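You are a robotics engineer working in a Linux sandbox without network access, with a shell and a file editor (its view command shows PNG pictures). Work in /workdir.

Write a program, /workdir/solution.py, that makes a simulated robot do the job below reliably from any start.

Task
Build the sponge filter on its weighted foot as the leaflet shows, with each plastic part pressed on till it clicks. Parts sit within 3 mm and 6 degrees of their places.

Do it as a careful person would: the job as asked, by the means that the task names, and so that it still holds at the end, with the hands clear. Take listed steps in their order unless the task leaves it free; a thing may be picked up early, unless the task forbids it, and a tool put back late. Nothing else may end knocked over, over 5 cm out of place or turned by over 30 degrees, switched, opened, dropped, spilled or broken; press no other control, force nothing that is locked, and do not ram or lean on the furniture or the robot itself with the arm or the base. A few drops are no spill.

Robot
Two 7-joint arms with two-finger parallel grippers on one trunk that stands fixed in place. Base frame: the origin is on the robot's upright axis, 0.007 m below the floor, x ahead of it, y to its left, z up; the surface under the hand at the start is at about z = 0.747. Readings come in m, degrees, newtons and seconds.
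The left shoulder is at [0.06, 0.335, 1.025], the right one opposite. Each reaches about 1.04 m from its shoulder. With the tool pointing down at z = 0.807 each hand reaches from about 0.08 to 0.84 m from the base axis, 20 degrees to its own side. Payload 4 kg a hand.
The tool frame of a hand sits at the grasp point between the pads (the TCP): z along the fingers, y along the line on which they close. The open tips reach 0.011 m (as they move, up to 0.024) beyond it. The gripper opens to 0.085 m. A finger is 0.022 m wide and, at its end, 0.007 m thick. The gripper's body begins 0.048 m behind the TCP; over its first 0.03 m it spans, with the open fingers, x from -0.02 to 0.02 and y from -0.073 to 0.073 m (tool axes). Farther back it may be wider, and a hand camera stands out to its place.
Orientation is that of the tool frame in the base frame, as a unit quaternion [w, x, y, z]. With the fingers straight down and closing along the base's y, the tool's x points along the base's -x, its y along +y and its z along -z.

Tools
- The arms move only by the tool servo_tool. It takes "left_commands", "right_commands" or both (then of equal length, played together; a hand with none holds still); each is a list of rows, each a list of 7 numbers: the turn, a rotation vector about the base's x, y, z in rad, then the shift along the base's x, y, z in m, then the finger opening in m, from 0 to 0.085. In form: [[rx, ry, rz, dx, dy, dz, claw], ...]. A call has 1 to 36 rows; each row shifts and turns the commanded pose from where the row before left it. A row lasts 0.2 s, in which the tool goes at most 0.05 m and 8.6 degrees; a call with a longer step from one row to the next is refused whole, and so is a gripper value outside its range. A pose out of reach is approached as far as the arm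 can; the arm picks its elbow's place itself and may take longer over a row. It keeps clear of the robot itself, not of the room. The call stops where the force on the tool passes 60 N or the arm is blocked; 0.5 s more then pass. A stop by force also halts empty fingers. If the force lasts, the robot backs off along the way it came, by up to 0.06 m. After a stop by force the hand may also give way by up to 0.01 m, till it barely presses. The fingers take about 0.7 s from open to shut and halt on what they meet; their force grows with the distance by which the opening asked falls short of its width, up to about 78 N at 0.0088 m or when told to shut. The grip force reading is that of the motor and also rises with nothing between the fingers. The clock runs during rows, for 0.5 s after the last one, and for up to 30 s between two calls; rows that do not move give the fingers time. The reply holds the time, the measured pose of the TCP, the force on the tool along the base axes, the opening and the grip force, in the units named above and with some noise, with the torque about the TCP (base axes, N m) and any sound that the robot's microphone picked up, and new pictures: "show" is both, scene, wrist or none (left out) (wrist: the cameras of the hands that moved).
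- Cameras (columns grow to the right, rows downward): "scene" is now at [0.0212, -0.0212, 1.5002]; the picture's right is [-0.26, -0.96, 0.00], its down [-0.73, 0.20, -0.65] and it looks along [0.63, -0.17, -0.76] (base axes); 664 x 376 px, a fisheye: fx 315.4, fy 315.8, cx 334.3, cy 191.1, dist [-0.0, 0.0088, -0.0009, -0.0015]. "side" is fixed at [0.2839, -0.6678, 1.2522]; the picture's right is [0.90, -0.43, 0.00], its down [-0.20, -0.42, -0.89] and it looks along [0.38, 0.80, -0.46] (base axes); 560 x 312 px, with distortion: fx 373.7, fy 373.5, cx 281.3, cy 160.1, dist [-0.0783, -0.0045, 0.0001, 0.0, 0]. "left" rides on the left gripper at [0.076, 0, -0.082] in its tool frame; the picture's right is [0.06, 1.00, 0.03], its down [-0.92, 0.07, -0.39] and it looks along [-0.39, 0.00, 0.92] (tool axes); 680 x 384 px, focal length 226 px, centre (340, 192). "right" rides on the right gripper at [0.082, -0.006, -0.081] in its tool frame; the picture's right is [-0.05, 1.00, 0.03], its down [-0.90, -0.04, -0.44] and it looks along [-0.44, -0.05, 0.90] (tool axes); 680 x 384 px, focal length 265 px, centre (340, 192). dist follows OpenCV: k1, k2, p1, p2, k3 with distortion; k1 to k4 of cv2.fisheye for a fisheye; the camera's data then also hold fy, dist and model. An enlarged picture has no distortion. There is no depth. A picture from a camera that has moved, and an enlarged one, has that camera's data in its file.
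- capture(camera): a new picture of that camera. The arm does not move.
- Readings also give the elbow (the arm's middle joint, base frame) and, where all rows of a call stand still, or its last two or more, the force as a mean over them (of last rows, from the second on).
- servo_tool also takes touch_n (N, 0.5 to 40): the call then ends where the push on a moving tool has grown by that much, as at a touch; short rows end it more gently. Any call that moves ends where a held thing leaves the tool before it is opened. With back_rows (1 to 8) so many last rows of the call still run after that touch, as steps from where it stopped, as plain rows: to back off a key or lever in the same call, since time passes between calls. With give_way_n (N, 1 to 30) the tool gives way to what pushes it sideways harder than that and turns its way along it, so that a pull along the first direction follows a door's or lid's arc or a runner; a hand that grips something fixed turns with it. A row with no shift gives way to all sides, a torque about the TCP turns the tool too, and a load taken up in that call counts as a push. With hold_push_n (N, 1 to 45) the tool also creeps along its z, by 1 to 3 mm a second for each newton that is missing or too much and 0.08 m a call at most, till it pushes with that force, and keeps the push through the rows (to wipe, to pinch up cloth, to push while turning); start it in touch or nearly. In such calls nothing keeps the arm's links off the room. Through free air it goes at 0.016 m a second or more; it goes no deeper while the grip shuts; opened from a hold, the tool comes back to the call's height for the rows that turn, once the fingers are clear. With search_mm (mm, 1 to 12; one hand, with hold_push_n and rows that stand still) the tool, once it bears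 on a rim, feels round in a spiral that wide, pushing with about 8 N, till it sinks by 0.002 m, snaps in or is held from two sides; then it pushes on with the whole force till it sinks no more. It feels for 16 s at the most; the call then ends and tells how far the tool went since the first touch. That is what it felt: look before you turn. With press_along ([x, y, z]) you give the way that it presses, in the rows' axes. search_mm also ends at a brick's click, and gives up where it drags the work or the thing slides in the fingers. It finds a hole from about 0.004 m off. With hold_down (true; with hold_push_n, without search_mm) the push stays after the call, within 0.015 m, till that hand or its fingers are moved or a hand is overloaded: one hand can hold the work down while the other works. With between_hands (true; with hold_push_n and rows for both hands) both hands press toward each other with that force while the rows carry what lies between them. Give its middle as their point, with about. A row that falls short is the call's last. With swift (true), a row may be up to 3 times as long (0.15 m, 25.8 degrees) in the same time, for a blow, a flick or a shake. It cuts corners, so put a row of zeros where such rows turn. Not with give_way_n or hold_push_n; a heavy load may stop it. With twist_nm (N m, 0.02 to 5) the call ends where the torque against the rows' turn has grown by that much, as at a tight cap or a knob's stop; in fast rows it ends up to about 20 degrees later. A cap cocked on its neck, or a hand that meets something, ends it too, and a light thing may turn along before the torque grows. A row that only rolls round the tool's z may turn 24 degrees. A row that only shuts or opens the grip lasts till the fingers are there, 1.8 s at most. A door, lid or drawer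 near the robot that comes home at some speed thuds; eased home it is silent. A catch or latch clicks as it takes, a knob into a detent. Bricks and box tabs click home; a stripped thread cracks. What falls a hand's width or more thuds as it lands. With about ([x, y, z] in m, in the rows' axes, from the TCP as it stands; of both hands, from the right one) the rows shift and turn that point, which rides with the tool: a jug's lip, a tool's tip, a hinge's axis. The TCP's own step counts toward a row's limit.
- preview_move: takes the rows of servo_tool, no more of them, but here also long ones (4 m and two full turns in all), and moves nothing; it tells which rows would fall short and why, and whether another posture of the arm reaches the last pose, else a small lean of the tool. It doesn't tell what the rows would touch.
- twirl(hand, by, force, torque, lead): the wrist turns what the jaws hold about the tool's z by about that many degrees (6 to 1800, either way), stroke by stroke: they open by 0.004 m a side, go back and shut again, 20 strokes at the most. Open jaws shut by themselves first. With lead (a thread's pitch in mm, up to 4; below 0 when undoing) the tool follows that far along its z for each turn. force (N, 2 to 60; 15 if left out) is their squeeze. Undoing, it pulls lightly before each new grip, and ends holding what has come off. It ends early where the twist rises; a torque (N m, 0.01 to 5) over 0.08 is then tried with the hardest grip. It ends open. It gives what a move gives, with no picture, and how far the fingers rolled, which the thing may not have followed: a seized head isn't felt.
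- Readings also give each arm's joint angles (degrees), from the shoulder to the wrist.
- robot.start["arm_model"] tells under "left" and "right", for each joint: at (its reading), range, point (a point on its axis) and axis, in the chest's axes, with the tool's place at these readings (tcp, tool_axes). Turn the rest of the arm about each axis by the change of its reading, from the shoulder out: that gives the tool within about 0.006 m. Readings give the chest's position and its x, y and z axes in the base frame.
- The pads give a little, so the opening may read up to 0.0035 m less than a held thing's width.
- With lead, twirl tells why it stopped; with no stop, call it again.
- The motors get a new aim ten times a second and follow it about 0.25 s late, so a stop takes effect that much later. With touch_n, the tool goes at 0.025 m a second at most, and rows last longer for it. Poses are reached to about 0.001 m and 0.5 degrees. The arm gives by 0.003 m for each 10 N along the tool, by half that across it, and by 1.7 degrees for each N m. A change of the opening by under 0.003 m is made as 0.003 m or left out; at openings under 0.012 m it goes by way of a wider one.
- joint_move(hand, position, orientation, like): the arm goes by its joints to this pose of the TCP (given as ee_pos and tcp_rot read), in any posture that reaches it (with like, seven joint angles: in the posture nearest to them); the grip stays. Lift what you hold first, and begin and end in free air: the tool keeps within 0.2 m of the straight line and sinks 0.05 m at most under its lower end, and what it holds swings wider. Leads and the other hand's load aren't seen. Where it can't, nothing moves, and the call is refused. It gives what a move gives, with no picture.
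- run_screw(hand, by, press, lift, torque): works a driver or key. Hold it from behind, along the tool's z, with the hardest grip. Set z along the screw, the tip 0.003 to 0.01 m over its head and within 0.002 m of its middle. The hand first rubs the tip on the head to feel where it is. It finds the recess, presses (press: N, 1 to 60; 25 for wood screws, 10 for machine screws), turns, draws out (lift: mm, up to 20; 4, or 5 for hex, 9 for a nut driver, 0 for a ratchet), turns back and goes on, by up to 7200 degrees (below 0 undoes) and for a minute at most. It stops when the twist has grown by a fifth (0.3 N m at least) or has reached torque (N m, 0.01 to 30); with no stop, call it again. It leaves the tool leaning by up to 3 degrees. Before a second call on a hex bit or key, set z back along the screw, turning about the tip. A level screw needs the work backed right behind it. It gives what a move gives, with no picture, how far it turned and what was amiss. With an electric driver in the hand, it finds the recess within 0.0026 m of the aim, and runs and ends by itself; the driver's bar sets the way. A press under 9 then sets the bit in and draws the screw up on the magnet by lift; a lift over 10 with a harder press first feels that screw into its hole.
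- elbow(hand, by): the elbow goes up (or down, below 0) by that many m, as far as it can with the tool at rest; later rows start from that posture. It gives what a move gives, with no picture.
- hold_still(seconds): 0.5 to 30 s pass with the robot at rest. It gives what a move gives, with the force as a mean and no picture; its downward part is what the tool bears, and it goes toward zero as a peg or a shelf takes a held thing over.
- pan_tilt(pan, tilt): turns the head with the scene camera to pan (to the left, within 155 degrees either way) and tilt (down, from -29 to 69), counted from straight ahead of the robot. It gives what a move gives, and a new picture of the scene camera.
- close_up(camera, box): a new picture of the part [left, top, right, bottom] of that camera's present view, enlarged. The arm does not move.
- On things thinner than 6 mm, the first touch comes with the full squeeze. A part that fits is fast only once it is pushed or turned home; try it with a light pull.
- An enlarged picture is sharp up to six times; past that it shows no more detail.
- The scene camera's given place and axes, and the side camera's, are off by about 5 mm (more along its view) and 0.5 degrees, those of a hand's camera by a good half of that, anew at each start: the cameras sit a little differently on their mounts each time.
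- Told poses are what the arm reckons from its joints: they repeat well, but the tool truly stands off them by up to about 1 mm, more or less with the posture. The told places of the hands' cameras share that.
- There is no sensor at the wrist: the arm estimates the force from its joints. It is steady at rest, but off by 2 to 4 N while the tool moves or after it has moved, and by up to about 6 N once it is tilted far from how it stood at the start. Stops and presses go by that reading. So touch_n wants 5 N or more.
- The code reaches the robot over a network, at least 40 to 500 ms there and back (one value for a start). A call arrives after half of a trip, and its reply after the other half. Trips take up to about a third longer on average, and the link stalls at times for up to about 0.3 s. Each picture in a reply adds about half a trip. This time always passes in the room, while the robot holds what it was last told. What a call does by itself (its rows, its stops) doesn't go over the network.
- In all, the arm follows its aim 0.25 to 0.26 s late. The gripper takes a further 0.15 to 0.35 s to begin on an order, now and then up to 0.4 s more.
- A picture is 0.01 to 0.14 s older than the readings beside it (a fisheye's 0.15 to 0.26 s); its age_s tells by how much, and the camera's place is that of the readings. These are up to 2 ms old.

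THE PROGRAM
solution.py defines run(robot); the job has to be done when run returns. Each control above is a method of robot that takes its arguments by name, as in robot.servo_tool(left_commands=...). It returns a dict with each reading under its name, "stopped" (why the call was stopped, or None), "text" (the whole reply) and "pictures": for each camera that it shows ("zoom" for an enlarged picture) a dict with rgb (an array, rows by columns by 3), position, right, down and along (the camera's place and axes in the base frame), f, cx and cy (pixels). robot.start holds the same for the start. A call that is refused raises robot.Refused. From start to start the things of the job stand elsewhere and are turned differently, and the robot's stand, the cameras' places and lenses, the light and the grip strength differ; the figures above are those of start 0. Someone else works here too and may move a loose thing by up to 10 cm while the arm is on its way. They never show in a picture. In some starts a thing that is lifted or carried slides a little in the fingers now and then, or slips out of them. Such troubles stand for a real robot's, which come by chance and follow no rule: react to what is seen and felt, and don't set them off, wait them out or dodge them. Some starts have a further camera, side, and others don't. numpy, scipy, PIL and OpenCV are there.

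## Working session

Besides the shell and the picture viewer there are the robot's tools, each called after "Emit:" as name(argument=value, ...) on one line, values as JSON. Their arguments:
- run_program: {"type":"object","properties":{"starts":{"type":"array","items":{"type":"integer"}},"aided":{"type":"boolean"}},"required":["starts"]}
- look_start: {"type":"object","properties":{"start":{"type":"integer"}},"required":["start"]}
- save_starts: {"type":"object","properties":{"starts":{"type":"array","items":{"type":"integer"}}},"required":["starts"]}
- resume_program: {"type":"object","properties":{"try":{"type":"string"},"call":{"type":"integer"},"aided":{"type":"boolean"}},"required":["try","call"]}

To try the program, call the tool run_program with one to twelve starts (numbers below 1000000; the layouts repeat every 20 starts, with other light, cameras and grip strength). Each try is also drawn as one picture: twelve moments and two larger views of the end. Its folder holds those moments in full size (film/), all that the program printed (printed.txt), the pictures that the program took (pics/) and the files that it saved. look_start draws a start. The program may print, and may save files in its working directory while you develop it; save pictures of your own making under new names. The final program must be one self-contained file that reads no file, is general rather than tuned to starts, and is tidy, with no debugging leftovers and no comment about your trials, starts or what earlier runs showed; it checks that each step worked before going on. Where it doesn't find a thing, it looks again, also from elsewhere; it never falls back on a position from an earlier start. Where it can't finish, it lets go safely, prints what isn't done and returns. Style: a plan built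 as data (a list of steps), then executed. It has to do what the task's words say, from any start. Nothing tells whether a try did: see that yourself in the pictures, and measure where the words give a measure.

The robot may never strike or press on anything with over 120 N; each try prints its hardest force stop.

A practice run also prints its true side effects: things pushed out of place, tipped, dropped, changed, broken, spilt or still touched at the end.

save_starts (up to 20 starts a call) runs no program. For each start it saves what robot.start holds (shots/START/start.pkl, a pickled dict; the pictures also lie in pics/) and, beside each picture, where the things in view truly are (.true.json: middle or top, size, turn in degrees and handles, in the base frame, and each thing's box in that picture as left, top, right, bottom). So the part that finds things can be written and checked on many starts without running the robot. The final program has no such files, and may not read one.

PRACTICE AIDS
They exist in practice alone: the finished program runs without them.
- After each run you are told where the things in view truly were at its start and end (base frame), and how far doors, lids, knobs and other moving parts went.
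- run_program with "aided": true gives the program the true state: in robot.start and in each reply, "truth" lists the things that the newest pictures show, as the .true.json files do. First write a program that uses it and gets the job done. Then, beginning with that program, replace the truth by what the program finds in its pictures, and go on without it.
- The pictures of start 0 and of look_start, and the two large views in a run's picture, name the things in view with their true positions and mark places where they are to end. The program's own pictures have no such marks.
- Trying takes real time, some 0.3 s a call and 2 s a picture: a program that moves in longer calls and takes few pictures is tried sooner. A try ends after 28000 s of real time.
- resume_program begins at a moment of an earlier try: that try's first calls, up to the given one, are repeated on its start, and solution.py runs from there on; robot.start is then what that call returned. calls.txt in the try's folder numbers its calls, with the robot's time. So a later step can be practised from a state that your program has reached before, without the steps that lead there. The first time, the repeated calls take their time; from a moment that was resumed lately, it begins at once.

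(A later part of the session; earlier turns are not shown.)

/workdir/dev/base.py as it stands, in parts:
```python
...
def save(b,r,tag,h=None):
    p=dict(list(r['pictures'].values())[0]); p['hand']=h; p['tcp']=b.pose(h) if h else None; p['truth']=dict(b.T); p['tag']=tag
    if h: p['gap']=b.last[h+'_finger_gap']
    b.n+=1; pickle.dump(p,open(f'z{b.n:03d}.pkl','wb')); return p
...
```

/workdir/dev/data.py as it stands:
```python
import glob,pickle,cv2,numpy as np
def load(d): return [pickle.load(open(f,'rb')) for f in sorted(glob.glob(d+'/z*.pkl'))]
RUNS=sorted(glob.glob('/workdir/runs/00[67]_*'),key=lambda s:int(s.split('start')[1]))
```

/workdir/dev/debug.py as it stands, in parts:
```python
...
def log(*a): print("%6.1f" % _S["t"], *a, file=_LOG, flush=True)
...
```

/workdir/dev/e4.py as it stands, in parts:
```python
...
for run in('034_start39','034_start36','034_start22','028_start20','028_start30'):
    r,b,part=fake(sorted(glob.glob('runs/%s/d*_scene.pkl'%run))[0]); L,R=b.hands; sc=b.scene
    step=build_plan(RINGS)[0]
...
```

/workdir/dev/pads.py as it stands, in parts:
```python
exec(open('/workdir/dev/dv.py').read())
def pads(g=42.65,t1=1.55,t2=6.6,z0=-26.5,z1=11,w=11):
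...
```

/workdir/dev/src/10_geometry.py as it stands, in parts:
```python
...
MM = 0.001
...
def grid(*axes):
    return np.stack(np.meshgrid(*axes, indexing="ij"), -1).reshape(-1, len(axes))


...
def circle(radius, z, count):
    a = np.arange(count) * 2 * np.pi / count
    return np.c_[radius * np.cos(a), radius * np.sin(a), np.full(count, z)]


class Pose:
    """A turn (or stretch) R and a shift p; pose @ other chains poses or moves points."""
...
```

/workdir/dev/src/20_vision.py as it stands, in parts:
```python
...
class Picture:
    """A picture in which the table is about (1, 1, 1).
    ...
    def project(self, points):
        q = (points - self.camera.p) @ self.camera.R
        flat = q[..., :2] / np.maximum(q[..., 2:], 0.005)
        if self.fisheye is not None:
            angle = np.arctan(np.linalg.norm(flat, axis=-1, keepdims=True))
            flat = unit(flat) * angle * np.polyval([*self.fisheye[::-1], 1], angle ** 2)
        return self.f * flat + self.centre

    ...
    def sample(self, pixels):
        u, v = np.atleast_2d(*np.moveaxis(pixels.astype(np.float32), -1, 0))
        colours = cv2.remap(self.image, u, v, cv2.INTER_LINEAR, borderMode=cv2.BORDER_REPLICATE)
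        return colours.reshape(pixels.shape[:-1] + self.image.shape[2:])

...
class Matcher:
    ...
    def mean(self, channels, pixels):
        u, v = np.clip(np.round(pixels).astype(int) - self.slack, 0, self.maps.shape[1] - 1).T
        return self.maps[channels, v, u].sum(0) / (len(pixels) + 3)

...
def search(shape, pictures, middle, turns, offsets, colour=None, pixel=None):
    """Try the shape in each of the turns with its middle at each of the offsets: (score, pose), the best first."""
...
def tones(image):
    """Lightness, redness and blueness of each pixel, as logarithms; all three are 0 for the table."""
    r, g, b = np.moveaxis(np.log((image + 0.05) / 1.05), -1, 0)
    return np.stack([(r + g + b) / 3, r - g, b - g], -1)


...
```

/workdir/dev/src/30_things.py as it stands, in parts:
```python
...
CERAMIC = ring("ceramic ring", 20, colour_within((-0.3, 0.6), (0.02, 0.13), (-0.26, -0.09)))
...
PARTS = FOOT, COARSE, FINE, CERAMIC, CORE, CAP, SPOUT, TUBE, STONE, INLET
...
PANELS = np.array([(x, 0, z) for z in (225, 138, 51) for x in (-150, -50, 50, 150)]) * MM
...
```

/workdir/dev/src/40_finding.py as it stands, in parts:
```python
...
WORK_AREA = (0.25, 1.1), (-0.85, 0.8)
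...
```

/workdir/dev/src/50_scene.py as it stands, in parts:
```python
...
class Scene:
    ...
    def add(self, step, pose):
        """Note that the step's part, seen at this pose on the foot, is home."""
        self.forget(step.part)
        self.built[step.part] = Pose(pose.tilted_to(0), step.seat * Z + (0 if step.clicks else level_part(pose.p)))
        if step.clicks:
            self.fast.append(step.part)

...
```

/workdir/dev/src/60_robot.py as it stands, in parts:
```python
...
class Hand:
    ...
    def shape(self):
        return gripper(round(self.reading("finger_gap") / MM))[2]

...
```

```bash
cd /workdir && cp dev/final_059.py solution.py; cat dev/L; grep -v "jm \| pr " runs/062_start368/log.txt | cut -c1-230 | head -130
```

```text
#!/bin/bash
# usage: L runnumber [grep -v pattern]
for d in /workdir/runs/$1*; do echo "#### $(basename $d)"; grep -vE "${2:- jm | pr | follow True| map | pegs 2}" $d/log.txt | sed -E 's/ +/ /g; s/\[ /[/g; s/ \]/]/g; s/foot\[.*\] 0//' | cut -c1-190; done
   6.7  calib left [0.8 3.5 2.6] [ 0.2 -0.1  0.1]
  16.1  calib right [0.6 0.  2.1] [ 0.2 -0.3  0.1]
  30.4  map foot:.86/.67 spon:1.08/.57 spon:1.09/.42 ring:.39/.30 core:1.12/.99 cap:.85/.42 spou:.66/.63 tube:.70 ston:.95/.47 inle:.94/.56 boar:1.14/.97 boar:.98/.97 4.1s d001
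  54.0  measured weighted foot 0.84 err[-0.1  0.5 -1.5] tilt 0.2/0 1.8s d002
  63.2 ===== slotted core
  63.2  follow True [669.9  53.5 737.5] 0.0s 
  63.2  map spon:1.10/.62 spon:1.07/.45 ring:.40/.26 core:1.12/.70 cap:.86/.40 spou:.67/.64 tube:.70 ston:.96/.45 inle:.94/.54 boar:1.13/.97 boar:.97/.97 3.9s d003
  83.3  measured slotted core 0.69 err[-1.1 -0.4 -0.6] tilt 0.2/0 3.9s d004
  83.3  measured board 0.58 err[-0.1  0.6 -6. ] tilt 0.0/0 1.3s d005
  83.3  pegs [0.9 0.4 0. ]
  83.3  measured outlet spout 0.63 err[-4.4  2.6  2.5] tilt 91.1/91 16.7s 
  83.3  measured lift tube 0.60 err[-0.7  0.4 -1. ] tilt 89.3/90 2.0s 
  83.3  measured air stone 0.61 err[-0.4 -0.4  0.6] tilt 0.7/0 2.0s 
  83.3  measured air inlet 0.75 err[-13.6   2.    0.4] tilt 88.7/90 1.8s 
  83.3  GRASP slotted core right cost 0.3 w 22/36 in tool [-80.2  -0.   34.3] pick tilt 75 roll -0 place tilt 75 hd 45 0.6s 6
 122.6  again 0.62 [0.8 0.  0.5] err[-0.2 -0.4 -1. ] tilt 0.9/0 d007
 126.9  again 0.61 [ 0.3  0.  -0. ] err[ 0.  -0.4 -1. ] tilt 0.8/0 d008
 131.2  check gap 21.5 of 21.6 asked 14.6 F 47
 142.8  follow True [669.9  53.5 737.5] 0.0s 
 158.0  follow True [669.9  53.5 737.5] 0.0s 
 158.0  held  0.64 sup [81. 75.] d [-0.2  1.2 -0.2] [ 1.1 -0.2 -0. ] rel [-0.1  0.4 61. ] TRUE[-1.  0. 61.] 1 foot[0.67, 0.053, 0.753] 0 gap 21.5 39/71 -90/34 -49/24 d009
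 169.4  follow True [669.9  53.5 737.5] 0.0s 
 169.4  held  0.64 sup [83. 74.] d [ 1.   0.5 -0.3] [ 0.4 -0.6  0. ] rel [ 0.5 -0.6 31.8] TRUE[ 0. -1. 32.] 0 foot[0.67, 0.053, 0.753] 0 gap 21.5 39/67 -49/24 -89/34 d010
 179.7  follow True [669.9  53.5 737.5] 0.0s 
 179.7  held  0.64 sup [83. 73.] d [ 0.3  0.7 -0.2] [ 0.5 -0.4  0. ] rel [-0.5  0.4 32. ] TRUE[-1.  0. 32.] 0 foot[0.67, 0.053, 0.753] 0 gap 21.5 39/67 -89/34 -49/24 d011
 188.4  pressed 9.8 of 9.0
 195.3    ! servo_tool None heard snap
 196.5  pressed 6.3 of 9.7
 206.0  follow True [669.9  53.5 737.5] 0.0s 
 212.1  follow True [669.9  53.5 737.5] 0.0s 
 212.1  INSPECT  0.71 sup [84. 79.] d [0.  0.2 0.3] [0.2 0.1 1.6] rel [ 0.1  0.  16.3] TRUE[ 0.  0. 16.] 0 foot[0.67, 0.053, 0.753] 0 gap 36.3 -89/34 -50/24 d012
 212.1 ===== ceramic ring
 236.4  follow True [669.9  53.5 737.5] 0.0s 
 236.4  map spon:1.11/.63 spon:1.08/.44 ring:.39/.27 cap:.84/.41 spou:.68/.64 tube:.73/.17 ston:.96/.46 inle:.94/.56 boar:1.17/.97 boar:.97/.96 3.8s d013
 258.6  measured ceramic ring 0.66 err[-0.3  0.6 -1.4] tilt 12.8/13 2.8s d014
 258.6  measured board 0.68 err[-0.4  0.9 -2. ] tilt 0.0/0 1.9s d015
 258.6  pegs [-1.  0. -0.]
 258.6  measured coarse sponge 0.83 err[ 0.3  0.8 -1.4] tilt 0.2/0 0.4s 
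 258.6  measured fine sponge 0.82 err[-0.8  1.  -0.9] tilt 0.2/0 1.9s 
 258.6  GRASP ceramic ring left cost 2.2 w 57/71 in tool [-15.6  -0.   16. ] pick tilt 43 roll -3 place tilt 55 hd -45 0.8s 16
 271.2  again 0.66 [ 0.1 -0.   0.1] err[-0.1  0.5 -1.3] tilt 12.5/13 d017
 275.1  again 0.66 [0.2 0.1 0. ] err[ 0.1  0.6 -1.3] tilt 12.1/13 d018
 279.4  check gap 55.4 of 57.0 asked 50.0 F 34
 293.2  follow True [669.9  53.5 737.5] 0.0s 
 297.8  follow True [669.9  53.5 737.5] 0.0s 
 297.8  held  0.59 sup [72. 81.] d [-0.1  0.3 -0.8] [-0.5 -0.4 -0. ] rel [  0.4   0.3 148.8] TRUE[  0.   0. 149.] 0 foot[0.67, 0.053, 0.753] 0 gap 55.4 -50/80 53/25 93/25 d019
 306.8  follow True [669.9  53.5 737.5] 0.0s 
 306.8  held  0.60 sup [86. 82.] d [-0.6 -0.5  0.3] [ 0.7  0.8 -0. ] rel [ -1.   -0.5 121.3] TRUE[ -1.  -1. 121.] 0 foot[0.67, 0.053, 0.753] 0 gap 55.4 -48/78 93/25 53/25 d020
 314.7  follow True [669.9  53.5 737.5] 0.0s 
 314.7  held  0.61 sup [84. 84.] d [ 0.  -0.5 -0.6] [-0.9 -0.8 -0. ] rel [  0.3   0.5 119.6] TRUE[  0.   0. 119.] 0 foot[0.67, 0.053, 0.753] 0 gap 55.4 -50/78 54/25 94/25 d021
 322.4  pressed 8.7 of 8.6
 338.3  pressed 95.2 of 95.0
 346.2  follow True [669.9  53.5 737.5] 0.0s 
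 350.8  follow True [669.9  53.5 737.5] 0.1s 
 350.8  INSPECT  0.58 sup [69. 77.] d [-0.3  0.1  0.1] [-0.2  0.4 -0.4] rel [-0.7  0.5 16. ] TRUE[-1.  0. 16.] 0 foot[0.669, 0.053, 0.753] 0 gap 71.6 54/25 94/25 d022
 350.8 ===== coarse sponge
 372.5  follow True [669.9  53.5 737.5] 0.0s 
 372.5  map spon:1.10/.62 spon:1.06/1.04 cap:.84/.38 spou:.69/.64 tube:.69 ston:.93/.47 inle:.95/.54 boar:1.18/1.05 boar:1.06/1.06 3.4s d023
 392.6  measured coarse sponge 0.23 NONE 3.0s d024
 404.4  follow True [669.9  53.5 737.5] 0.0s 
 404.4  map spon:1.13/1.09 spon:1.07/.47 cap:.85/.40 spou:.70/.64 tube:.73 ston:.97/.45 inle:.95/.56 boar:1.17/1.16 boar:1.07/.94 3.4s d025
 425.1  measured coarse sponge 0.83 err[-0.7  1.3 -1.4] tilt 0.1/0 0.5s d026
 425.1  measured board 0.75 err[-0.6  1.5 -2. ] tilt 0.0/0 0.9s d027
 425.1  pegs [-1.  0. -0.]
 425.1  measured fine sponge 0.81 err[-1.   1.2 -1.2] tilt 0.3/0 0.4s 
 425.1  GRASP coarse sponge left cost 1.3 w 57/71 in tool [-25.4  -0.   22.9] pick tilt 55 roll -0 place tilt 55 hd -45 2.6s 28
 435.7  again 0.78 [-0.1 -0.1  0.1] err[-0.8  1.2 -1.3] tilt 0.5/0 d029
 439.5  again 0.82 [ 0.2 -0.   0.2] err[-0.6  1.2 -1.1] tilt 0.2/0 d030
 443.9  check gap 54.5 of 57.0 asked 54.1 F 2
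 457.4  follow True [669.9  53.5 737.5] 0.1s 
 462.0  follow True [669.9  53.5 737.5] 0.1s 
 462.0  held  0.69 sup [68. 83.] d [-0.2 -0.7 -0.2] [-0.1  0.2 -0. ] rel [  0.4   0.2 147.2] TRUE[  0.   0. 147.] 1 foot[0.669, 0.053, 0.753] 0 gap 54.5 -51/81 53/25 94/25 d031
 472.3  follow True [669.9  53.5 737.5] 0.1s 
 472.3  held  0.69 sup [83. 83.] d [ 0.3 -0.3  0.2] [-0.2 -0.1 -0. ] rel [  0.5  -0.2 120.2] TRUE[  0.   0. 120.] 0 foot[0.669, 0.053, 0.753] 0 gap 54.5 -47/80 94/25 54/25 d032
 481.2  pressed 9.5 of 9.2
 485.3  follow True [669.9  53.5 737.5] 0.1s 
 485.3  held  0.68 sup [85. 83.] d [ 0.4 -0.8  0.1] [-1.  -0.8 -0. ] rel [  0.6   0.2 111. ] TRUE[  0.   0. 111.] 0 foot[0.669, 0.053, 0.753] 0 gap 54.5 -49/79 54/25 94/25 d033
 504.5  pressed 74.7 of 74.5
 512.5  follow True [669.9  53.5 737.5] 0.1s 
 517.2  follow True [669.9  53.5 737.5] 0.1s 
 517.2  INSPECT  0.79 sup [63. 83.] d [ 0.3  0.9 -1.1] [-0.1  0.2  0.1] rel [-0.1  0.2 35.4] TRUE[ 0. -1. 36.] 0 foot[0.67, 0.054, 0.753] 0 gap 71.6 53/25 93/25 d034
 517.2 ===== fine sponge
 537.9  follow True [669.9  53.5 737.5] 0.1s 
 537.9  map spon:1.07/.42 cap:.85/.38 spou:.72/.64 tube:.73 ston:.94/.44 inle:.94/.55 boar:1.17/1.15 boar:1.15/1.14 3.0s d035
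 558.4  measured fine sponge 0.50 err[ 17.3 -17.1 -11.6] tilt 14.0/0 3.0s d036
 567.3  measured fine sponge 0.45 err[ 5.  -6.8 -4.4] tilt 79.6/0 4.4s d037
 567.3  measured board 0.70 err[ 1.   0.4 -2. ] tilt 0.0/0 4.3s d038
 567.3  pegs [-1.  0. -0.]
 567.3  GRASP fine sponge left cost 0.6 w 57/71 in tool [-15.   -0.    8.1] pick tilt 10 roll 0 place tilt 90 hd -50 1.0s 39
 588.4  again 0.44 [-4.5  1.4  1.6] err[ 0.5 -5.3  7.6] tilt 101.0/0 d040
 592.9  again 0.36 [ 0.6 -3.1 -3.4] err[ 1.1 -8.4  4.2] tilt 100.9/0 d041
 597.0  check gap 54.5 of 57.0 asked 54.1 F 0
 616.3  follow True [669.9  53.5 737.5] 0.1s 
 620.8  follow True [669.9  53.5 737.5] 0.1s 
 620.8  held  0.32 sup [61. 37.] d [-0.2  1.  -0.2] [0.3 0.1 0. ] rel [  6.1  -8.2 136.3] TRUE[  4.  -6. 141.] 101 foot[0.67, 0.054, 0.753] 0 gap 54.5 -51/52 48/25 88/25 d042
 630.4  follow True [669.9  53.5 737.5] 0.1s 
 630.4  held  0.33 sup [62. 36.] d [-0.1 -0.5 -0.4] [-1.1 -1.  -0. ] rel [ -1.3   6.5 127.2] TRUE[ -1.   2. 130.] 90 foot[0.67, 0.054, 0.753] 0 gap 54.8 -53/50 88/25 48/25 d043
 630.4 SETBACK the fine sponge does not come in line with the filter
 640.8  follow True [669.9  53.5 737.5] 0.1s 
 645.3  follow True [669.9  53.5 737.5] 0.1s 
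 645.3  held  0.32 sup [65. 35.] d [-0.5  0.9 -0.2] [1.1 0.7 0.1] rel [ -4.1   1.1 159.7] TRUE[  0.  -4. 175.] 119 foot[0.67, 0.054, 0.753] 0 gap 54.5 -51/41 48/25 89/25 d044
 656.2  follow True [669.9  53.5 737.5] 0.1s 
 656.2  held  0.30 sup [60. 34.] d [ 0.2 -0.  -0.6] [-0.5 -0.3 -0. ] rel [ 11.1  -8.  124.6] TRUE[  9. -11. 131.] 90 foot[0.67, 0.054, 0.753] 0 gap 54.5 -55/57 89/25 49/25 d045
 656.2 SETBACK the fine sponge does not come in line with the filter
 663.3  follow True [669.9  53.5 737.5] 0.1s 
 667.9  follow True [669.9  53.5 737.5] 0.1s 
 667.9  held  0.31 sup [61. 32.] d [-1.5  2.5  2.7] [10.2  8.7 -0.1] rel [  2.5  -8.2 147.5] TRUE[ -2.  -4. 156.] 75 foot[0.67, 0.054, 0.753] 0 gap 54.5 -47/69 49/25 88/25 d046
 677.6  follow True [669.9  53.5 737.5] 0.1s 
 677.6  held  0.31 sup [69. 33.] d [-0.3 -0.2 -0.5] [-0.4 -0.6  0.1] rel [  2.6  -1.2 125.5] TRUE[ -2.   1. 133.] 57 foot[0.67, 0.054, 0.753] 0 gap 54.5 -56/77 88/25 49/25 d047
 677.6 SETBACK the fine sponge does not come in line with the filter
 688.0  follow True [669.9  53.5 737.5] 0.1s 
 692.5  follow True [669.9  53.5 737.5] 0.1s 
 692.5  held  0.39 sup [65. 42.] d [ 0.1 -0.3 -0.8] [-0.   0.1 -0.1] rel [  1.9   3.9 155.4] TRUE[ -3.   1. 159.] 37 foot[0.67, 0.054, 0.753] 0 gap 54.5 158/87 49/25 88/25 d048
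 704.3  follow True [669.9  53.5 737.5] 0.1s 
 704.3  held  0.75 sup [76. 80.] d [-0.  -1.4  0.3] [-1.2 -0.1 -0.1] rel [ -2.7  -3.9 123. ] TRUE[ -3.  -5. 123.] 7 foot[0.67, 0.054, 0.753] 0 gap 54.5 129/59 88/25 48/25 d049
 704.3 SETBACK the fine sponge does not come in line with the filter
 719.0    ! servo_tool stopped in row 9 (left hand): the arm was blocked (hand on s heard None
 721.0    ! servo_tool stopped in row 7 (left hand): the arm was blocked (hand on s heard None
 723.0    ! servo_tool stopped in row 7 (left hand): the arm was blocked (hand on s heard None
 725.1    ! servo_tool stopped in row 8 (left hand): the arm was blocked (hand on s heard None
 727.3    ! servo_tool stopped in row 8 (left hand): the arm was blocked (hand on s heard None
 728.7    ! servo_tool None heard thud
 735.4  follow True [672.6  41.  737.5] 0.1s 
 735.4 SETBACK the filter is not where it was
 739.3  follow True [672.6  41.  737.5] 0.1s 
 739.3  follow True [672.6  41.  737.5] 0.1s 
 744.7  follow True [672.6  41.  737.5] 0.1s 
 744.7  INSPECT NONE 0.16 sup [20.] d [-1.2 18.1 40.8] [-0.4 36.4  0.1] rel [  7.2  19.2 109.2] TRUE[-63. 374.   8.] 17 foot[0.672, 0.041, 0.753] 0 gap 71.6 44/25 84/25 d050
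 764.6  follow True [672.6  41.  737.5] 0.0s 
 764.6  map spon:.81/.46 cap:.85/.43 spou:.70/.64 tube:.73 ston:.95/.45 inle:.94/.54 boar:1.18/1.17 boar:1.17/1.16 2.9s d051
```

```bash
cd /workdir && ls runs/062_start368 | head -60 | tr '\n' ' '; python3 - <<'E'
import cv2,numpy as np,glob
r='runs/062_start368/'
a=cv2.imread(glob.glob(r+'d013*')[0]); b=cv2.imread(glob.glob(r+'d035*')[0]); print(a.shape)
cv2.imwrite('/tmp/m1.png',np.vstack([a[150:650,200:1200],b[150:650,200:1200]]))
ims=[cv2.imread(glob.glob(r+'d%03d*'%k)[0]) for k in (36,37,14)]
w=max(i.shape[1] for i in ims); ims=[np.pad(i,((0,0),(0,w-i.shape[1]),(0,0))) for i in ims]
cv2.imwrite('/tmp/m2.png',cv2.resize(np.vstack(ims),None,fx=.8,fy=.8,interpolation=cv2.INTER_AREA))
E
```

```text
calls.txt d001_map.jpg d002_meas_weighted_foot.jpg d003_map.jpg d004_meas_slotted_core.jpg d005_meas_board.jpg d006_scene.pkl d007_again.jpg d008_again.jpg d009_at_slotted_core.jpg d010_at_slotted_core.jpg d011_at_slotted_core.jpg d012_at_slotted_core.jpg d013_map.jpg d014_meas_ceramic_ring.jpg d015_meas_board.jpg d016_scene.pkl d017_again.jpg d018_again.jpg d019_at_ceramic_ring.jpg d020_at_ceramic_ring.jpg d021_at_ceramic_ring.jpg d022_at_ceramic_ring.jpg d023_map.jpg d024_meas_coarse_sponge.jpg d025_map.jpg d026_meas_coarse_sponge.jpg d027_meas_board.jpg d028_scene.pkl d029_again.jpg d030_again.jpg d031_at_coarse_sponge.jpg d032_at_coarse_sponge.jpg d033_at_coarse_sponge.jpg d034_at_coarse_sponge.jpg d035_map.jpg d036_meas_fine_sponge.jpg d037_meas_fine_sponge.jpg d038_meas_board.jpg d039_scene.pkl d040_again.jpg d041_again.jpg d042_at_fine_sponge.jpg d043_at_fine_sponge.jpg d044_at_fine_sponge.jpg d045_at_fine_sponge.jpg d046_at_fine_sponge.jpg d047_at_fine_sponge.jpg d048_at_fine_sponge.jpg d049_at_fine_sponge.jpg d050_at_fine_sponge.jpg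 d051_map.jpg d052_meas_fine_sponge.jpg d053_meas_board.jpg d054_scene.pkl d055_again.jpg d056_again.jpg d057_at_fine_sponge.jpg d058_at_fine_sponge.jpg d059_at_fine_sponge.jpg (850, 1650, 3)
```

View /tmp/m1.png

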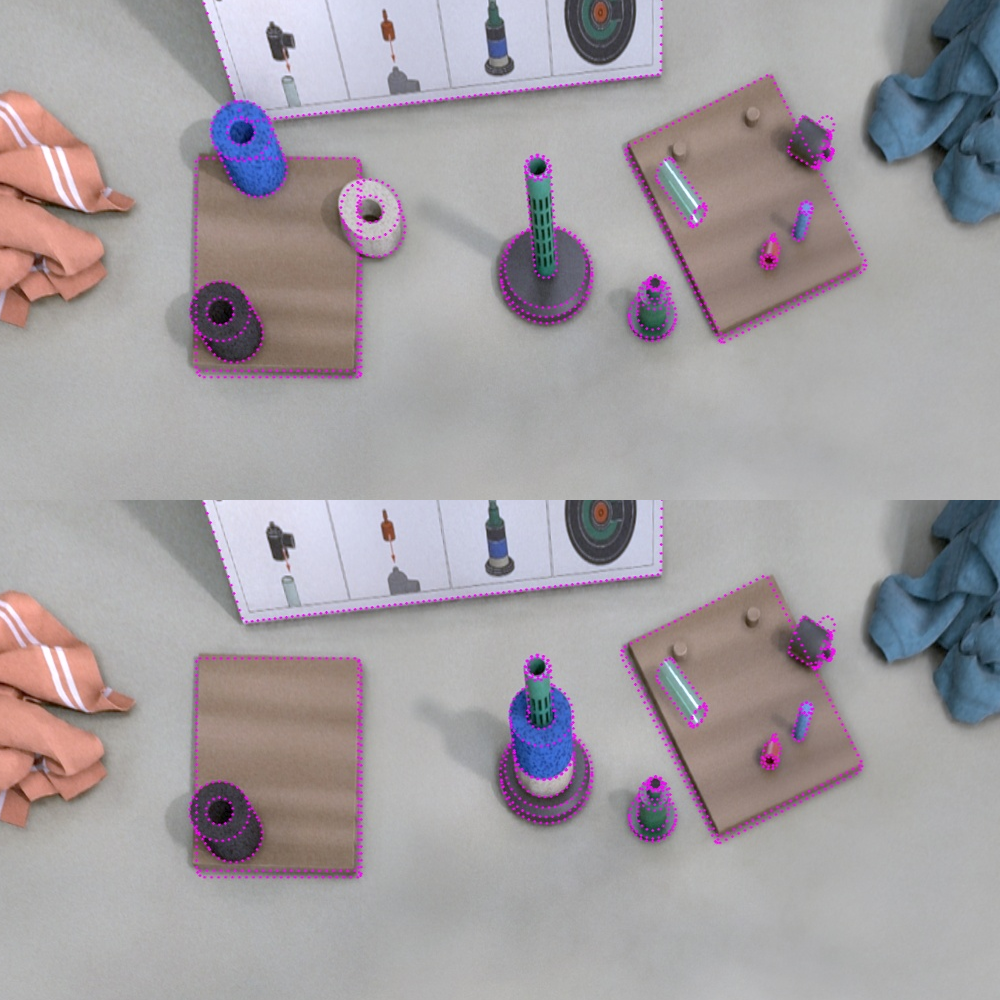

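View /tmp/m2.png

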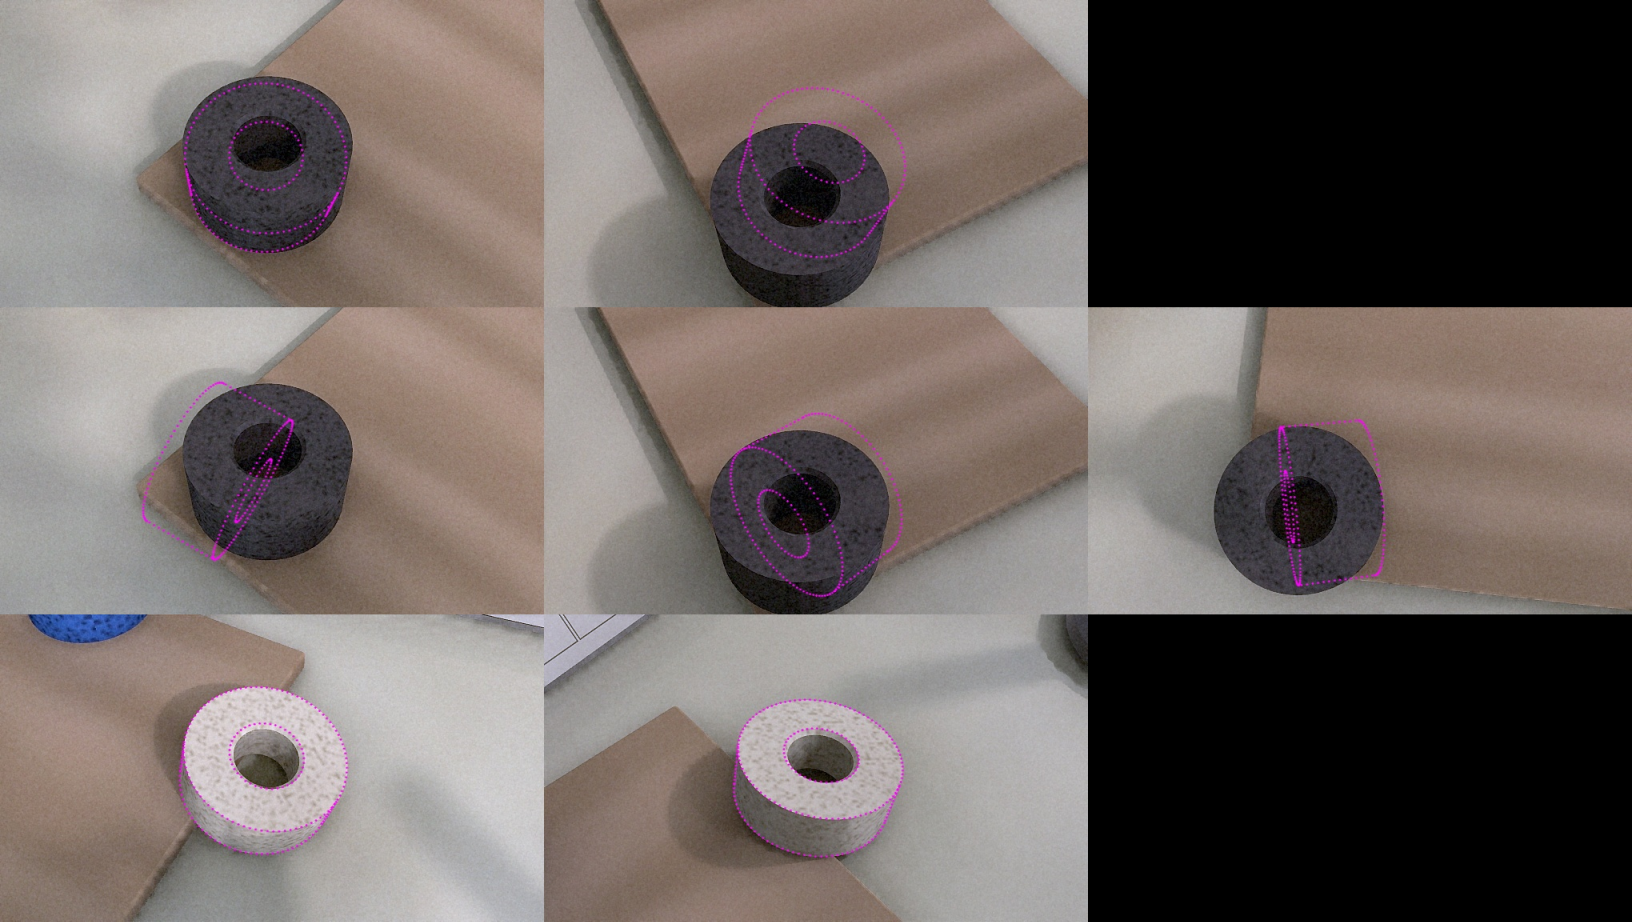

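```bash
cd /workdir && cat > dev/e24.py <<'E'
import glob,re,collections,numpy as np
M=collections.defaultdict(list)
for f in sorted(glob.glob('runs/*/log.txt')):
    n=int(f.split('/')[1][:3])
    if n<28: continue
    part=None
    for l in open(f):
        if '=====' in l: part=l.split('=====')[1].strip()
        if m:=re.match(r' *[\d.]+ +GRASP (\w+ \w+)',l): gp=m[1]
        if m:=re.match(r' *([\d.]+) +measured (.*?) ([\d.]+) (NONE)?(?:err\[(.*?)\] tilt ([\d.]+)/(\d+))?.*?s ?(d\d+)?$',l):
            if m[4] or not m[8]: continue
            e=np.linalg.norm(np.array(m[5].split(),float)) if m[5] else np.nan
            M['meas',m[2]].append((float(m[3]),e,f.split('/')[1]+':'+m[1]))
        if m:=re.match(r' *([\d.]+) +again ([\d.]+) \[(.*?)\] (?:err\[(.*?)\])?',l):
            e=np.linalg.norm(np.array(m[4].split(),float)) if m[4] else np.nan
            M['again',gp].append((float(m[2]),e,f.split('/')[1]+':'+m[1]))
        if m:=re.match(r' *([\d.]+) +held +([\d.]+) .*?rel \[(.*?)\] (?:TRUE\[(.*?)\])?',l):
            e=np.linalg.norm(np.array(m[4].split(),float)-np.array(m[3].split(),float)) if m[4] else np.nan
            M['held',part].append((float(m[2]),e,f.split('/')[1]+':'+m[1]))
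for k in sorted(M):
    v=sorted(M[k]); a=np.array([x[0] for x in v])
    print(*k,len(v),'p5/50 %.2f %.2f'%tuple(np.percentile(a,(5,50))),'low:',*('%.2f/%.0f'%x[:2] for x in v[:12]))
import sys
for k in (('meas','fine sponge'),('meas','coarse sponge'),('meas','ceramic ring'),('again','fine sponge'),('again','coarse sponge'),('again','ceramic ring')):
    print(k,[(x[0],x[2]) for x in sorted(M[k])[:7]])
E
python3 dev/e24.py; cat shots/0/pics/000_scene.true.json | head -c 900; ls shots | tr '\n' ' '
```

```text
again air inlet 136 p5/50 0.65 0.72 low: 0.01/81 0.05/nan 0.59/0 0.62/nan 0.63/1 0.63/nan 0.65/0 0.65/1 0.65/1 0.65/1 0.65/1 0.65/2
again air stone 144 p5/50 0.68 0.78 low: 0.66/nan 0.66/1 0.67/0 0.67/1 0.67/nan 0.68/1 0.68/1 0.68/nan 0.69/1 0.69/nan 0.69/nan 0.70/0
again ceramic ring 160 p5/50 0.58 0.75 low: 0.51/nan 0.53/0 0.53/1 0.53/1 0.54/1 0.55/nan 0.55/nan 0.57/1 0.58/1 0.58/2 0.59/1 0.59/nan
again coarse sponge 182 p5/50 0.70 0.80 low: 0.32/8 0.39/2 0.40/8 0.65/1 0.65/1 0.67/nan 0.68/1 0.69/1 0.69/1 0.70/nan 0.71/nan 0.72/1
again fine sponge 164 p5/50 0.77 0.84 low: 0.36/9 0.44/9 0.51/1 0.61/1 0.75/1 0.75/1 0.76/1 0.77/1 0.77/1 0.77/1 0.78/0 0.78/0
again lift tube 231 p5/50 0.46 0.71 low: 0.20/19 0.23/6 0.24/4 0.27/3 0.27/5 0.28/6 0.28/6 0.31/4 0.44/1 0.44/2 0.45/2 0.45/2
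again outlet spout 292 p5/50 0.60 0.71 low: 0.48/7 0.50/6 0.50/8 0.50/8 0.52/7 0.52/7 0.55/7 0.55/8 0.55/8 0.58/7 0.58/7 0.58/nan
again slotted core 184 p5/50 0.56 0.63 low: 0.45/nan 0.47/1 0.49/1 0.49/3 0.51/1 0.51/4 0.52/0 0.55/1 0.55/2 0.56/1 0.56/2 0.56/5
again sponge cap 156 p5/50 0.62 0.70 low: 0.57/0 0.57/1 0.58/0 0.59/1 0.60/2 0.60/nan 0.62/1 0.62/nan 0.62/nan 0.63/1 0.63/1 0.63/1
held air inlet 140 p5/50 0.66 0.71 low: 0.62/1 0.63/1 0.63/1 0.63/1 0.64/0 0.65/1 0.65/1 0.66/0 0.66/0 0.66/1 0.66/1 0.66/1
held air stone 182 p5/50 0.59 0.68 low: 0.54/1 0.54/nan 0.54/nan 0.55/0 0.55/6 0.56/1 0.57/6 0.57/7 0.58/nan 0.59/0 0.59/1 0.59/nan
held ceramic ring 174 p5/50 0.60 0.74 low: 0.49/1 0.54/1 0.57/nan 0.57/nan 0.57/nan 0.58/nan 0.59/1 0.59/1 0.59/1 0.60/1 0.60/1 0.61/1
held coarse sponge 210 p5/50 0.48 0.62 low: 0.34/11 0.34/12 0.37/2 0.39/1 0.39/1 0.39/1 0.39/2 0.39/2 0.40/1 0.41/0 0.48/0 0.48/2
held fine sponge 223 p5/50 0.38 0.65 low: 0.30/7 0.30/18 0.31/9 0.31/10 0.32/6 0.32/8 0.32/17 0.33/5 0.35/4 0.35/9 0.35/15 0.38/6
held lift tube 233 p5/50 0.62 0.71 low: 0.58/1 0.59/1 0.60/0 0.60/nan 0.61/0 0.61/1 0.61/1 0.61/nan 0.62/nan 0.62/nan 0.62/1 0.62/1
held outlet spout 244 p5/50 0.63 0.69 low: 0.57/8 0.57/8 0.57/8 0.58/7 0.58/8 0.59/nan 0.60/nan 0.61/8 0.62/8 0.63/7 0.63/7 0.63/7
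held slotted core 199 p5/50 0.62 0.68 low: 0.59/1 0.59/9 0.61/1 0.61/4 0.61/nan 0.61/nan 0.62/1 0.62/1 0.62/9 0.62/11 0.62/nan 0.63/0
held sponge cap 195 p5/50 0.38 0.66 low: 0.33/nan 0.34/nan 0.34/nan 0.35/1 0.35/nan 0.37/1 0.37/1 0.37/1 0.38/0 0.38/1 0.38/nan 0.39/0
meas air inlet 71 p5/50 0.65 0.75 low: 0.62/1 0.62/1 0.63/nan 0.63/nan 0.66/0 0.66/nan 0.67/1 0.67/nan 0.67/nan 0.68/1 0.68/1 0.68/1
meas air stone 73 p5/50 0.74 0.82 low: 0.70/1 0.71/1 0.74/1 0.74/1 0.74/3 0.75/0 0.75/nan 0.75/nan 0.75/nan 0.76/1 0.76/nan 0.76/nan
meas board 729 p5/50 0.61 0.76 low: 0.42/1 0.50/0 0.51/1 0.51/3 0.53/0 0.53/5 0.55/1 0.55/6 0.55/9 0.56/0 0.56/1 0.56/2
meas ceramic ring 81 p5/50 0.65 0.75 low: 0.63/1 0.64/1 0.64/1 0.64/nan 0.65/1 0.66/1 0.66/2 0.67/1 0.69/1 0.69/1 0.69/1 0.69/nan
meas coarse sponge 94 p5/50 0.64 0.81 low: 0.43/4 0.48/5 0.50/263 0.50/264 0.50/265 0.71/1 0.71/1 0.73/0 0.73/1 0.73/nan 0.74/1 0.75/0
meas fine sponge 87 p5/50 0.59 0.86 low: 0.45/10 0.47/2 0.50/27 0.54/1 0.57/1 0.64/1 0.64/1 0.67/1 0.69/1 0.78/1 0.78/2 0.79/1
meas lift tube 80 p5/50 0.56 0.71 low: 0.53/3 0.53/3 0.54/1 0.54/2 0.56/2 0.56/nan 0.56/1 0.57/2 0.57/nan 0.57/1 0.58/1 0.58/2
meas outlet spout 115 p5/50 0.60 0.71 low: 0.43/nan 0.45/7 0.46/7 0.50/6 0.57/7 0.57/7 0.61/8 0.62/7 0.62/8 0.62/nan 0.63/7 0.63/nan
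meas slotted core 99 p5/50 0.53 0.70 low: 0.49/2 0.50/2 0.50/5 0.51/nan 0.52/3 0.53/1 0.54/2 0.54/2 0.55/2 0.55/2 0.55/2 0.55/nan
meas sponge cap 89 p5/50 0.61 0.71 low: 0.48/1 0.57/1 0.59/nan 0.60/1 0.61/nan 0.61/nan 0.61/1 0.62/1 0.62/nan 0.63/0 0.63/1 0.63/1
meas weighted foot 82 p5/50 0.63 0.80 low: 0.44/3 0.46/4 0.48/5 0.53/5 0.63/5 0.64/1 0.64/6 0.64/nan 0.71/1 0.71/1 0.72/nan 0.73/1
('meas', 'fine sponge') [(0.45, '062_start368:567.3'), (0.47, '028_start33:593.4'), (0.5, '062_start368:558.4'), (0.54, '039_start46:1164.2'), (0.57, '039_start46:1282.5'), (0.64, '039_start46:1525.3'), (0.64, '039_start46:1403.1')]
('meas', 'coarse sponge') [(0.43, '039_start47:648.9'), (0.48, '039_start22:434.9'), (0.5, '039_start34:813.2'), (0.5, '039_start34:910.2'), (0.5, '039_start34:1006.1'), (0.71, '039_start39:329.2'), (0.71, '040_start39:372.3')]
('meas', 'ceramic ring') [(0.63, '048_start77:301.5'), (0.64, '040_start39:238.7'), (0.64, '039_start39:214.6'), (0.64, '057_start339:246.4'), (0.65, '028_start24:318.8'), (0.66, '043_start62:261.8'), (0.66, '062_start368:258.6')]
('again', 'fine sponge') [(0.36, '062_start368:592.9'), (0.44, '062_start368:588.4'), (0.51, '028_start33:614.5'), (0.61, '028_start33:618.6'), (0.75, '034_start25:548.6'), (0.75, '043_start61:581.5'), (0.76, '043_start63:581.7')]
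('again', 'coarse sponge') [(0.32, '039_start22:459.6'), (0.39, '039_start47:659.1'), (0.4, '039_start22:455.1'), (0.65, '039_start39:344.6'), (0.65, '040_start39:386.3'), (0.67, '057_start335:376.9'), (0.68, '043_start61:440.6')]
('again', 'ceramic ring') [(0.51, '057_start333:271.3'), (0.53, '039_start39:225.3'), (0.53, '039_start39:228.3'), (0.53, '040_start39:249.4'), (0.54, '040_start39:252.4'), (0.55, '057_start339:258.4'), (0.55, '057_start339:261.8')]
{"time_s": 0.0, "things": [{"name": "weighted filter foot", "centre": [0.699, 0.025, 0.761], "size": [0.09, 0.09, 0.028], "yaw": 95.0, "tilt": 0, "foot_top_z": [0.747, 0.775], "box": [252, 184, 280, 208]}, {"name": "ceramic ring", "centre": [0.561, 0.247, 0.766], "size": [0.057, 0.057, 0.02], "yaw": -110.0, "tilt": 0, "foot_top_z": [0.756, 0.776], "box": [188, 233, 209, 254]}, {"name": "coarse sponge", "centre": [0.662, 0.219, 0.774], "size": [0.057, 0.057, 0.036], "yaw": -134.0, "tilt": 0, "foot_top_z": [0.756, 0.792], "box": [195, 202, 217, 225]}, {"name": "fine sponge", "centre": [0.729, 0.312, 0.77], "size": [0.057, 0.057, 0.028], "yaw": -41.0, "tilt": 0, "foot_top_z": [0.756, 0.784], "box": [170, 195, 189, 213]}, {"name": "air stone", "centre": [0.606, -0.201, 0.771], "size": [0.012, 0.012, 0.03], "yaw": 71.0, "tilt": 0, "foot_top_z": [0.756, 0.786]}, {"name": "slotted core", "centr0 1 10 100 101 102 103 104 105 106 107 108 109 11 110 111 112 113 114 115 116 117 118 119 12 13 14 15 16 17 18 19 2 20 200 201 202 203 204 205 206 207 208 209 21 210 211 212 213 214 215 216 217 218 219 22 220 221 222 223 224 225 226 227 228 229 23 230 231 232 233 234 235 236 237 238 239 24 240 241 242 243 244 245 246 247 248 249 25 250 251 252 253 254 255 256 257 258 259 26 27 28 29 3 30 31 32 325 33 34 345 348 35 351 352 358 36 37 38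 39 4 5 50 56 58 6 64 7 8 9 
```

```bash
cd /workdir && ls runs/*/d001_map.jpg | wc -l; cat > dev/e25.py <<'E'
"""paper and ceramic tones against the table, from the debug maps"""
exec(open('/workdir/dev/dv.py').read())
import re
np.set_printoptions(precision=2,suppress=True)
def load(f): return (np.float32(cv2.imread(f)[...,::-1])/255)**(1/.7)*255/150
rows=[];seen=set()
for run in sorted(glob.glob('runs/0[2-9]*'),reverse=True):
    st=run.split('start')[-1]
    f=sorted(glob.glob(run+'/d*_meas_ceramic_ring.jpg')); m=sorted(glob.glob(run+'/d*_map.jpg')); pk=sorted(glob.glob(run+'/d*_scene.pkl'))
    if not(f and m and pk) or st in seen: continue
    seen.add(st)
    S,_=pickle.load(open(pk[0],'rb'))
    if not S.get('leaflet'): continue
    im=load(m[1]); level=S['level']; eye=np.array([.03,0,1.5]); (near,far),(right,left)=WORK_AREA
    if im.shape[:2]!=(850,1650): continue
    chart=Picture(im,Pose(np.c_[-Y,-X,-Z],eye),(eye[2]-level)/MM,np.array([left-eye[1],far-eye[0]])/MM)
    L=Pose(*S['leaflet']); pts=L@(PANELS[8:11,None]+grid((-.036,-.03,.03,.036),[0],(-.015,-.005,.008))).reshape(-1,3)
    paper=np.median(tones(chart.sample(chart.project(pts))),0)
    k=PARTS.index(CERAMIC); P=S['sighted'].get(k)
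    if not P: continue
    P=Pose(*P); z=20*MM if P.z[2]>0 else 0
    cer=np.median(tones(chart.sample(chart.project(P@np.vstack([circle(r*MM,z,40) for r in(18,20,22)])))),0)
    sc=re.search(r'ring:([\d.]*)',open(run+'/log.txt').read())[1]
    rows.append((int(st),*paper,*cer,float(sc or 0)))
a=np.array(rows); np.save('/tmp/tones.npy',a)
for r in a[np.argsort(a[:,3])]: print('%4d'%r[0],r[1:4],r[4:7],r[7])
print(np.corrcoef(a[:,2],a[:,5])[0,1],np.corrcoef(a[:,3],a[:,6])[0,1]); print(a[:,1:7].mean(0),a[:,1:7].std(0),(a[:,4:7]-a[:,1:4]).std(0))
E
python3 dev/e25.py
```

```text
96
  51 [-0.12 -0.02 -0.04] [ 0.08  0.02 -0.14] 1.17
  77 [ 0.06  0.   -0.01] [-0.23  0.32 -0.04] 0.97
   7 [ 0.05  0.01 -0.01] [-0.08  0.04 -0.23] 1.15
 337 [ 0.07  0.   -0.01] [ 0.01  0.08 -0.12] 1.06
  57 [ 0.02 -0.   -0.01] [-0.02  0.03 -0.1 ] 1.04
  42 [ 0.05  0.   -0.01] [-0.03  0.   -0.16] 0.81
  72 [-0.11  0.   -0.  ] [-0.04  0.02 -0.07] 0.89
  33 [ 0.02  0.   -0.  ] [-0.04  0.17 -0.09] 1.1
  63 [ 0.08  0.   -0.  ] [ 0.07  0.11 -0.17] 0.95
  69 [ 0.06  0.   -0.  ] [ 0.21  0.02 -0.14] 1.0
  36 [ 0.05  0.   -0.  ] [ 0.18  0.04 -0.22] 0.92
  44 [ 0.04  0.   -0.  ] [ 0.04  0.02 -0.16] 0.6
 330 [0.06 0.   0.  ] [ 0.01  0.04 -0.07] 0.89
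 334 [0.07 0.   0.  ] [ 0.12  0.13 -0.07] 0.99
 336 [0.03 0.   0.  ] [ 0.17  0.08 -0.12] 1.06
 325 [0.06 0.   0.  ] [ 0.02  0.09 -0.06] 1.1
  64 [0.03 0.   0.  ] [ 0.04  0.03 -0.15] 0.65
  56 [0.06 0.   0.  ] [ 0.02  0.05 -0.12] 0.95
  66 [0.03 0.   0.  ] [ 0.05  0.03 -0.08] 0.69
  71 [0.02 0.   0.  ] [-0.1   0.02 -0.17] 0.67
  70 [0.07 0.   0.  ] [-0.09  0.09 -0.17] 0.85
  68 [0.02 0.   0.  ] [ 0.06  0.03 -0.23] 0.76
  67 [0.07 0.   0.  ] [ 0.14  0.05 -0.06] 1.02
  73 [0.08 0.   0.  ] [-0.01  0.03 -0.15] 1.05
  62 [0.05 0.   0.  ] [-0.58  2.34  2.31] 0.41
  61 [0.05 0.   0.  ] [ 0.27  0.02 -0.11] 0.99
  75 [0.08 0.   0.  ] [-0.07  0.06 -0.17] 1.13
 332 [0.08 0.   0.  ] [ 0.21  0.05 -0.15] 1.13
  74 [-0.05  0.    0.  ] [-0.    0.05 -0.09] 0.94
 331 [ 0.08 -0.01  0.  ] [ 0.03 -0.01 -0.06] 0.97
 333 [0.06 0.   0.  ] [-0.03  0.05 -0.05] 0.92
 338 [0.06 0.   0.  ] [-0.06  0.04 -0.11] 1.02
  28 [0.04 0.   0.  ] [-0.05  0.12 -0.06] 0.68
  46 [ 0.05 -0.    0.  ] [ 0.09  0.04 -0.11] 1.1
  50 [0.07 0.   0.  ] [ 0.02  0.05 -0.11] 1.05
  59 [0.02 0.   0.  ] [-0.03  0.09 -0.03] 0.74
  65 [0.04 0.   0.  ] [ 0.03  0.03 -0.22] 1.08
  60 [0.07 0.   0.  ] [ 0.04  0.05 -0.1 ] 1.12
  52 [0.08 0.   0.  ] [ 0.1   0.02 -0.09] 1.14
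  54 [0.07 0.   0.  ] [ 0.23  0.08 -0.08] 1.04
  22 [0.07 0.   0.  ] [ 0.05  0.04 -0.03] 0.7
  48 [0.04 0.   0.  ] [ 0.09  0.1  -0.1 ] 0.78
  39 [0.09 0.   0.  ] [-0.07  0.07 -0.08] 1.04
  34 [0.07 0.   0.  ] [ 0.06  0.05 -0.12] 1.07
  47 [0.07 0.   0.  ] [-0.06  0.02 -0.14] 1.06
  53 [0.51 0.   0.  ] [ 0.23  0.01 -0.08] 1.09
  49 [0.06 0.   0.  ] [ 0.24  0.06 -0.17] 0.93
  55 [0.07 0.   0.  ] [-0.05  0.07 -0.11] 1.12
  27 [0.07 0.   0.  ] [ 0.15  0.06 -0.09] 1.08
  35 [0.05 0.   0.  ] [ 0.19  0.03 -0.13] 1.16
  25 [0.06 0.   0.  ] [ 0.11  0.07 -0.16] 1.16
  45 [0.06 0.   0.  ] [-0.14  0.   -0.05] 0.91
  40 [0.07 0.   0.  ] [ 0.08  0.11 -0.04] 0.8
  38 [0.04 0.   0.  ] [-0.05  0.08 -0.08] 0.97
  37 [0.06 0.   0.  ] [ 0.17 -0.03 -0.12] 0.86
  43 [0.08 0.   0.  ] [-0.12  0.04 -0.05] 0.83
  31 [0.05 0.   0.  ] [-0.26  0.05 -0.17] 1.07
  32 [0.07 0.   0.  ] [-0.1   0.06 -0.1 ] 1.04
   9 [0.05 0.   0.  ] [ 0.03  0.03 -0.12] 0.89
   5 [0.05 0.   0.  ] [ 0.02  0.06 -0.11] 1.13
  23 [0.06 0.   0.  ] [-0.09  0.05 -0.11] 1.0
  21 [0.06 0.   0.  ] [-0.32  0.17 -0.12] 1.15
  26 [0.06 0.   0.  ] [ 0.05  0.08 -0.08] 1.06
 335 [0.08 0.   0.  ] [-0.15  0.05 -0.15] 1.15
   2 [0.05 0.   0.  ] [ 0.05  0.09 -0.19] 0.98
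   0 [0.07 0.   0.  ] [ 0.06  0.11 -0.05] 1.03
 340 [0.07 0.   0.01] [ 0.04  0.03 -0.06] 1.15
  29 [0.07 0.   0.01] [ 0.06  0.03 -0.05] 0.72
 339 [0.06 0.   0.01] [-0.19  0.04 -0.03] 0.64
  24 [0.03 0.   0.02] [-0.06  0.1   0.01] 0.42
  58 [0.43 0.   0.11] [-0.01  0.04 -0.03] 0.81
  41 [0.24 0.01 0.12] [-0.07  0.07 -0.02] 0.86
 368 [ 0.27 -0.01  0.13] [0.14 0.03 0.02] 0.39
0.03201165925026001 0.06049927823893482
[ 0.07 -0.    0.    0.01  0.09 -0.07] [0.08 0.   0.03 0.14 0.27 0.29] [0.15 0.27 0.29]
```

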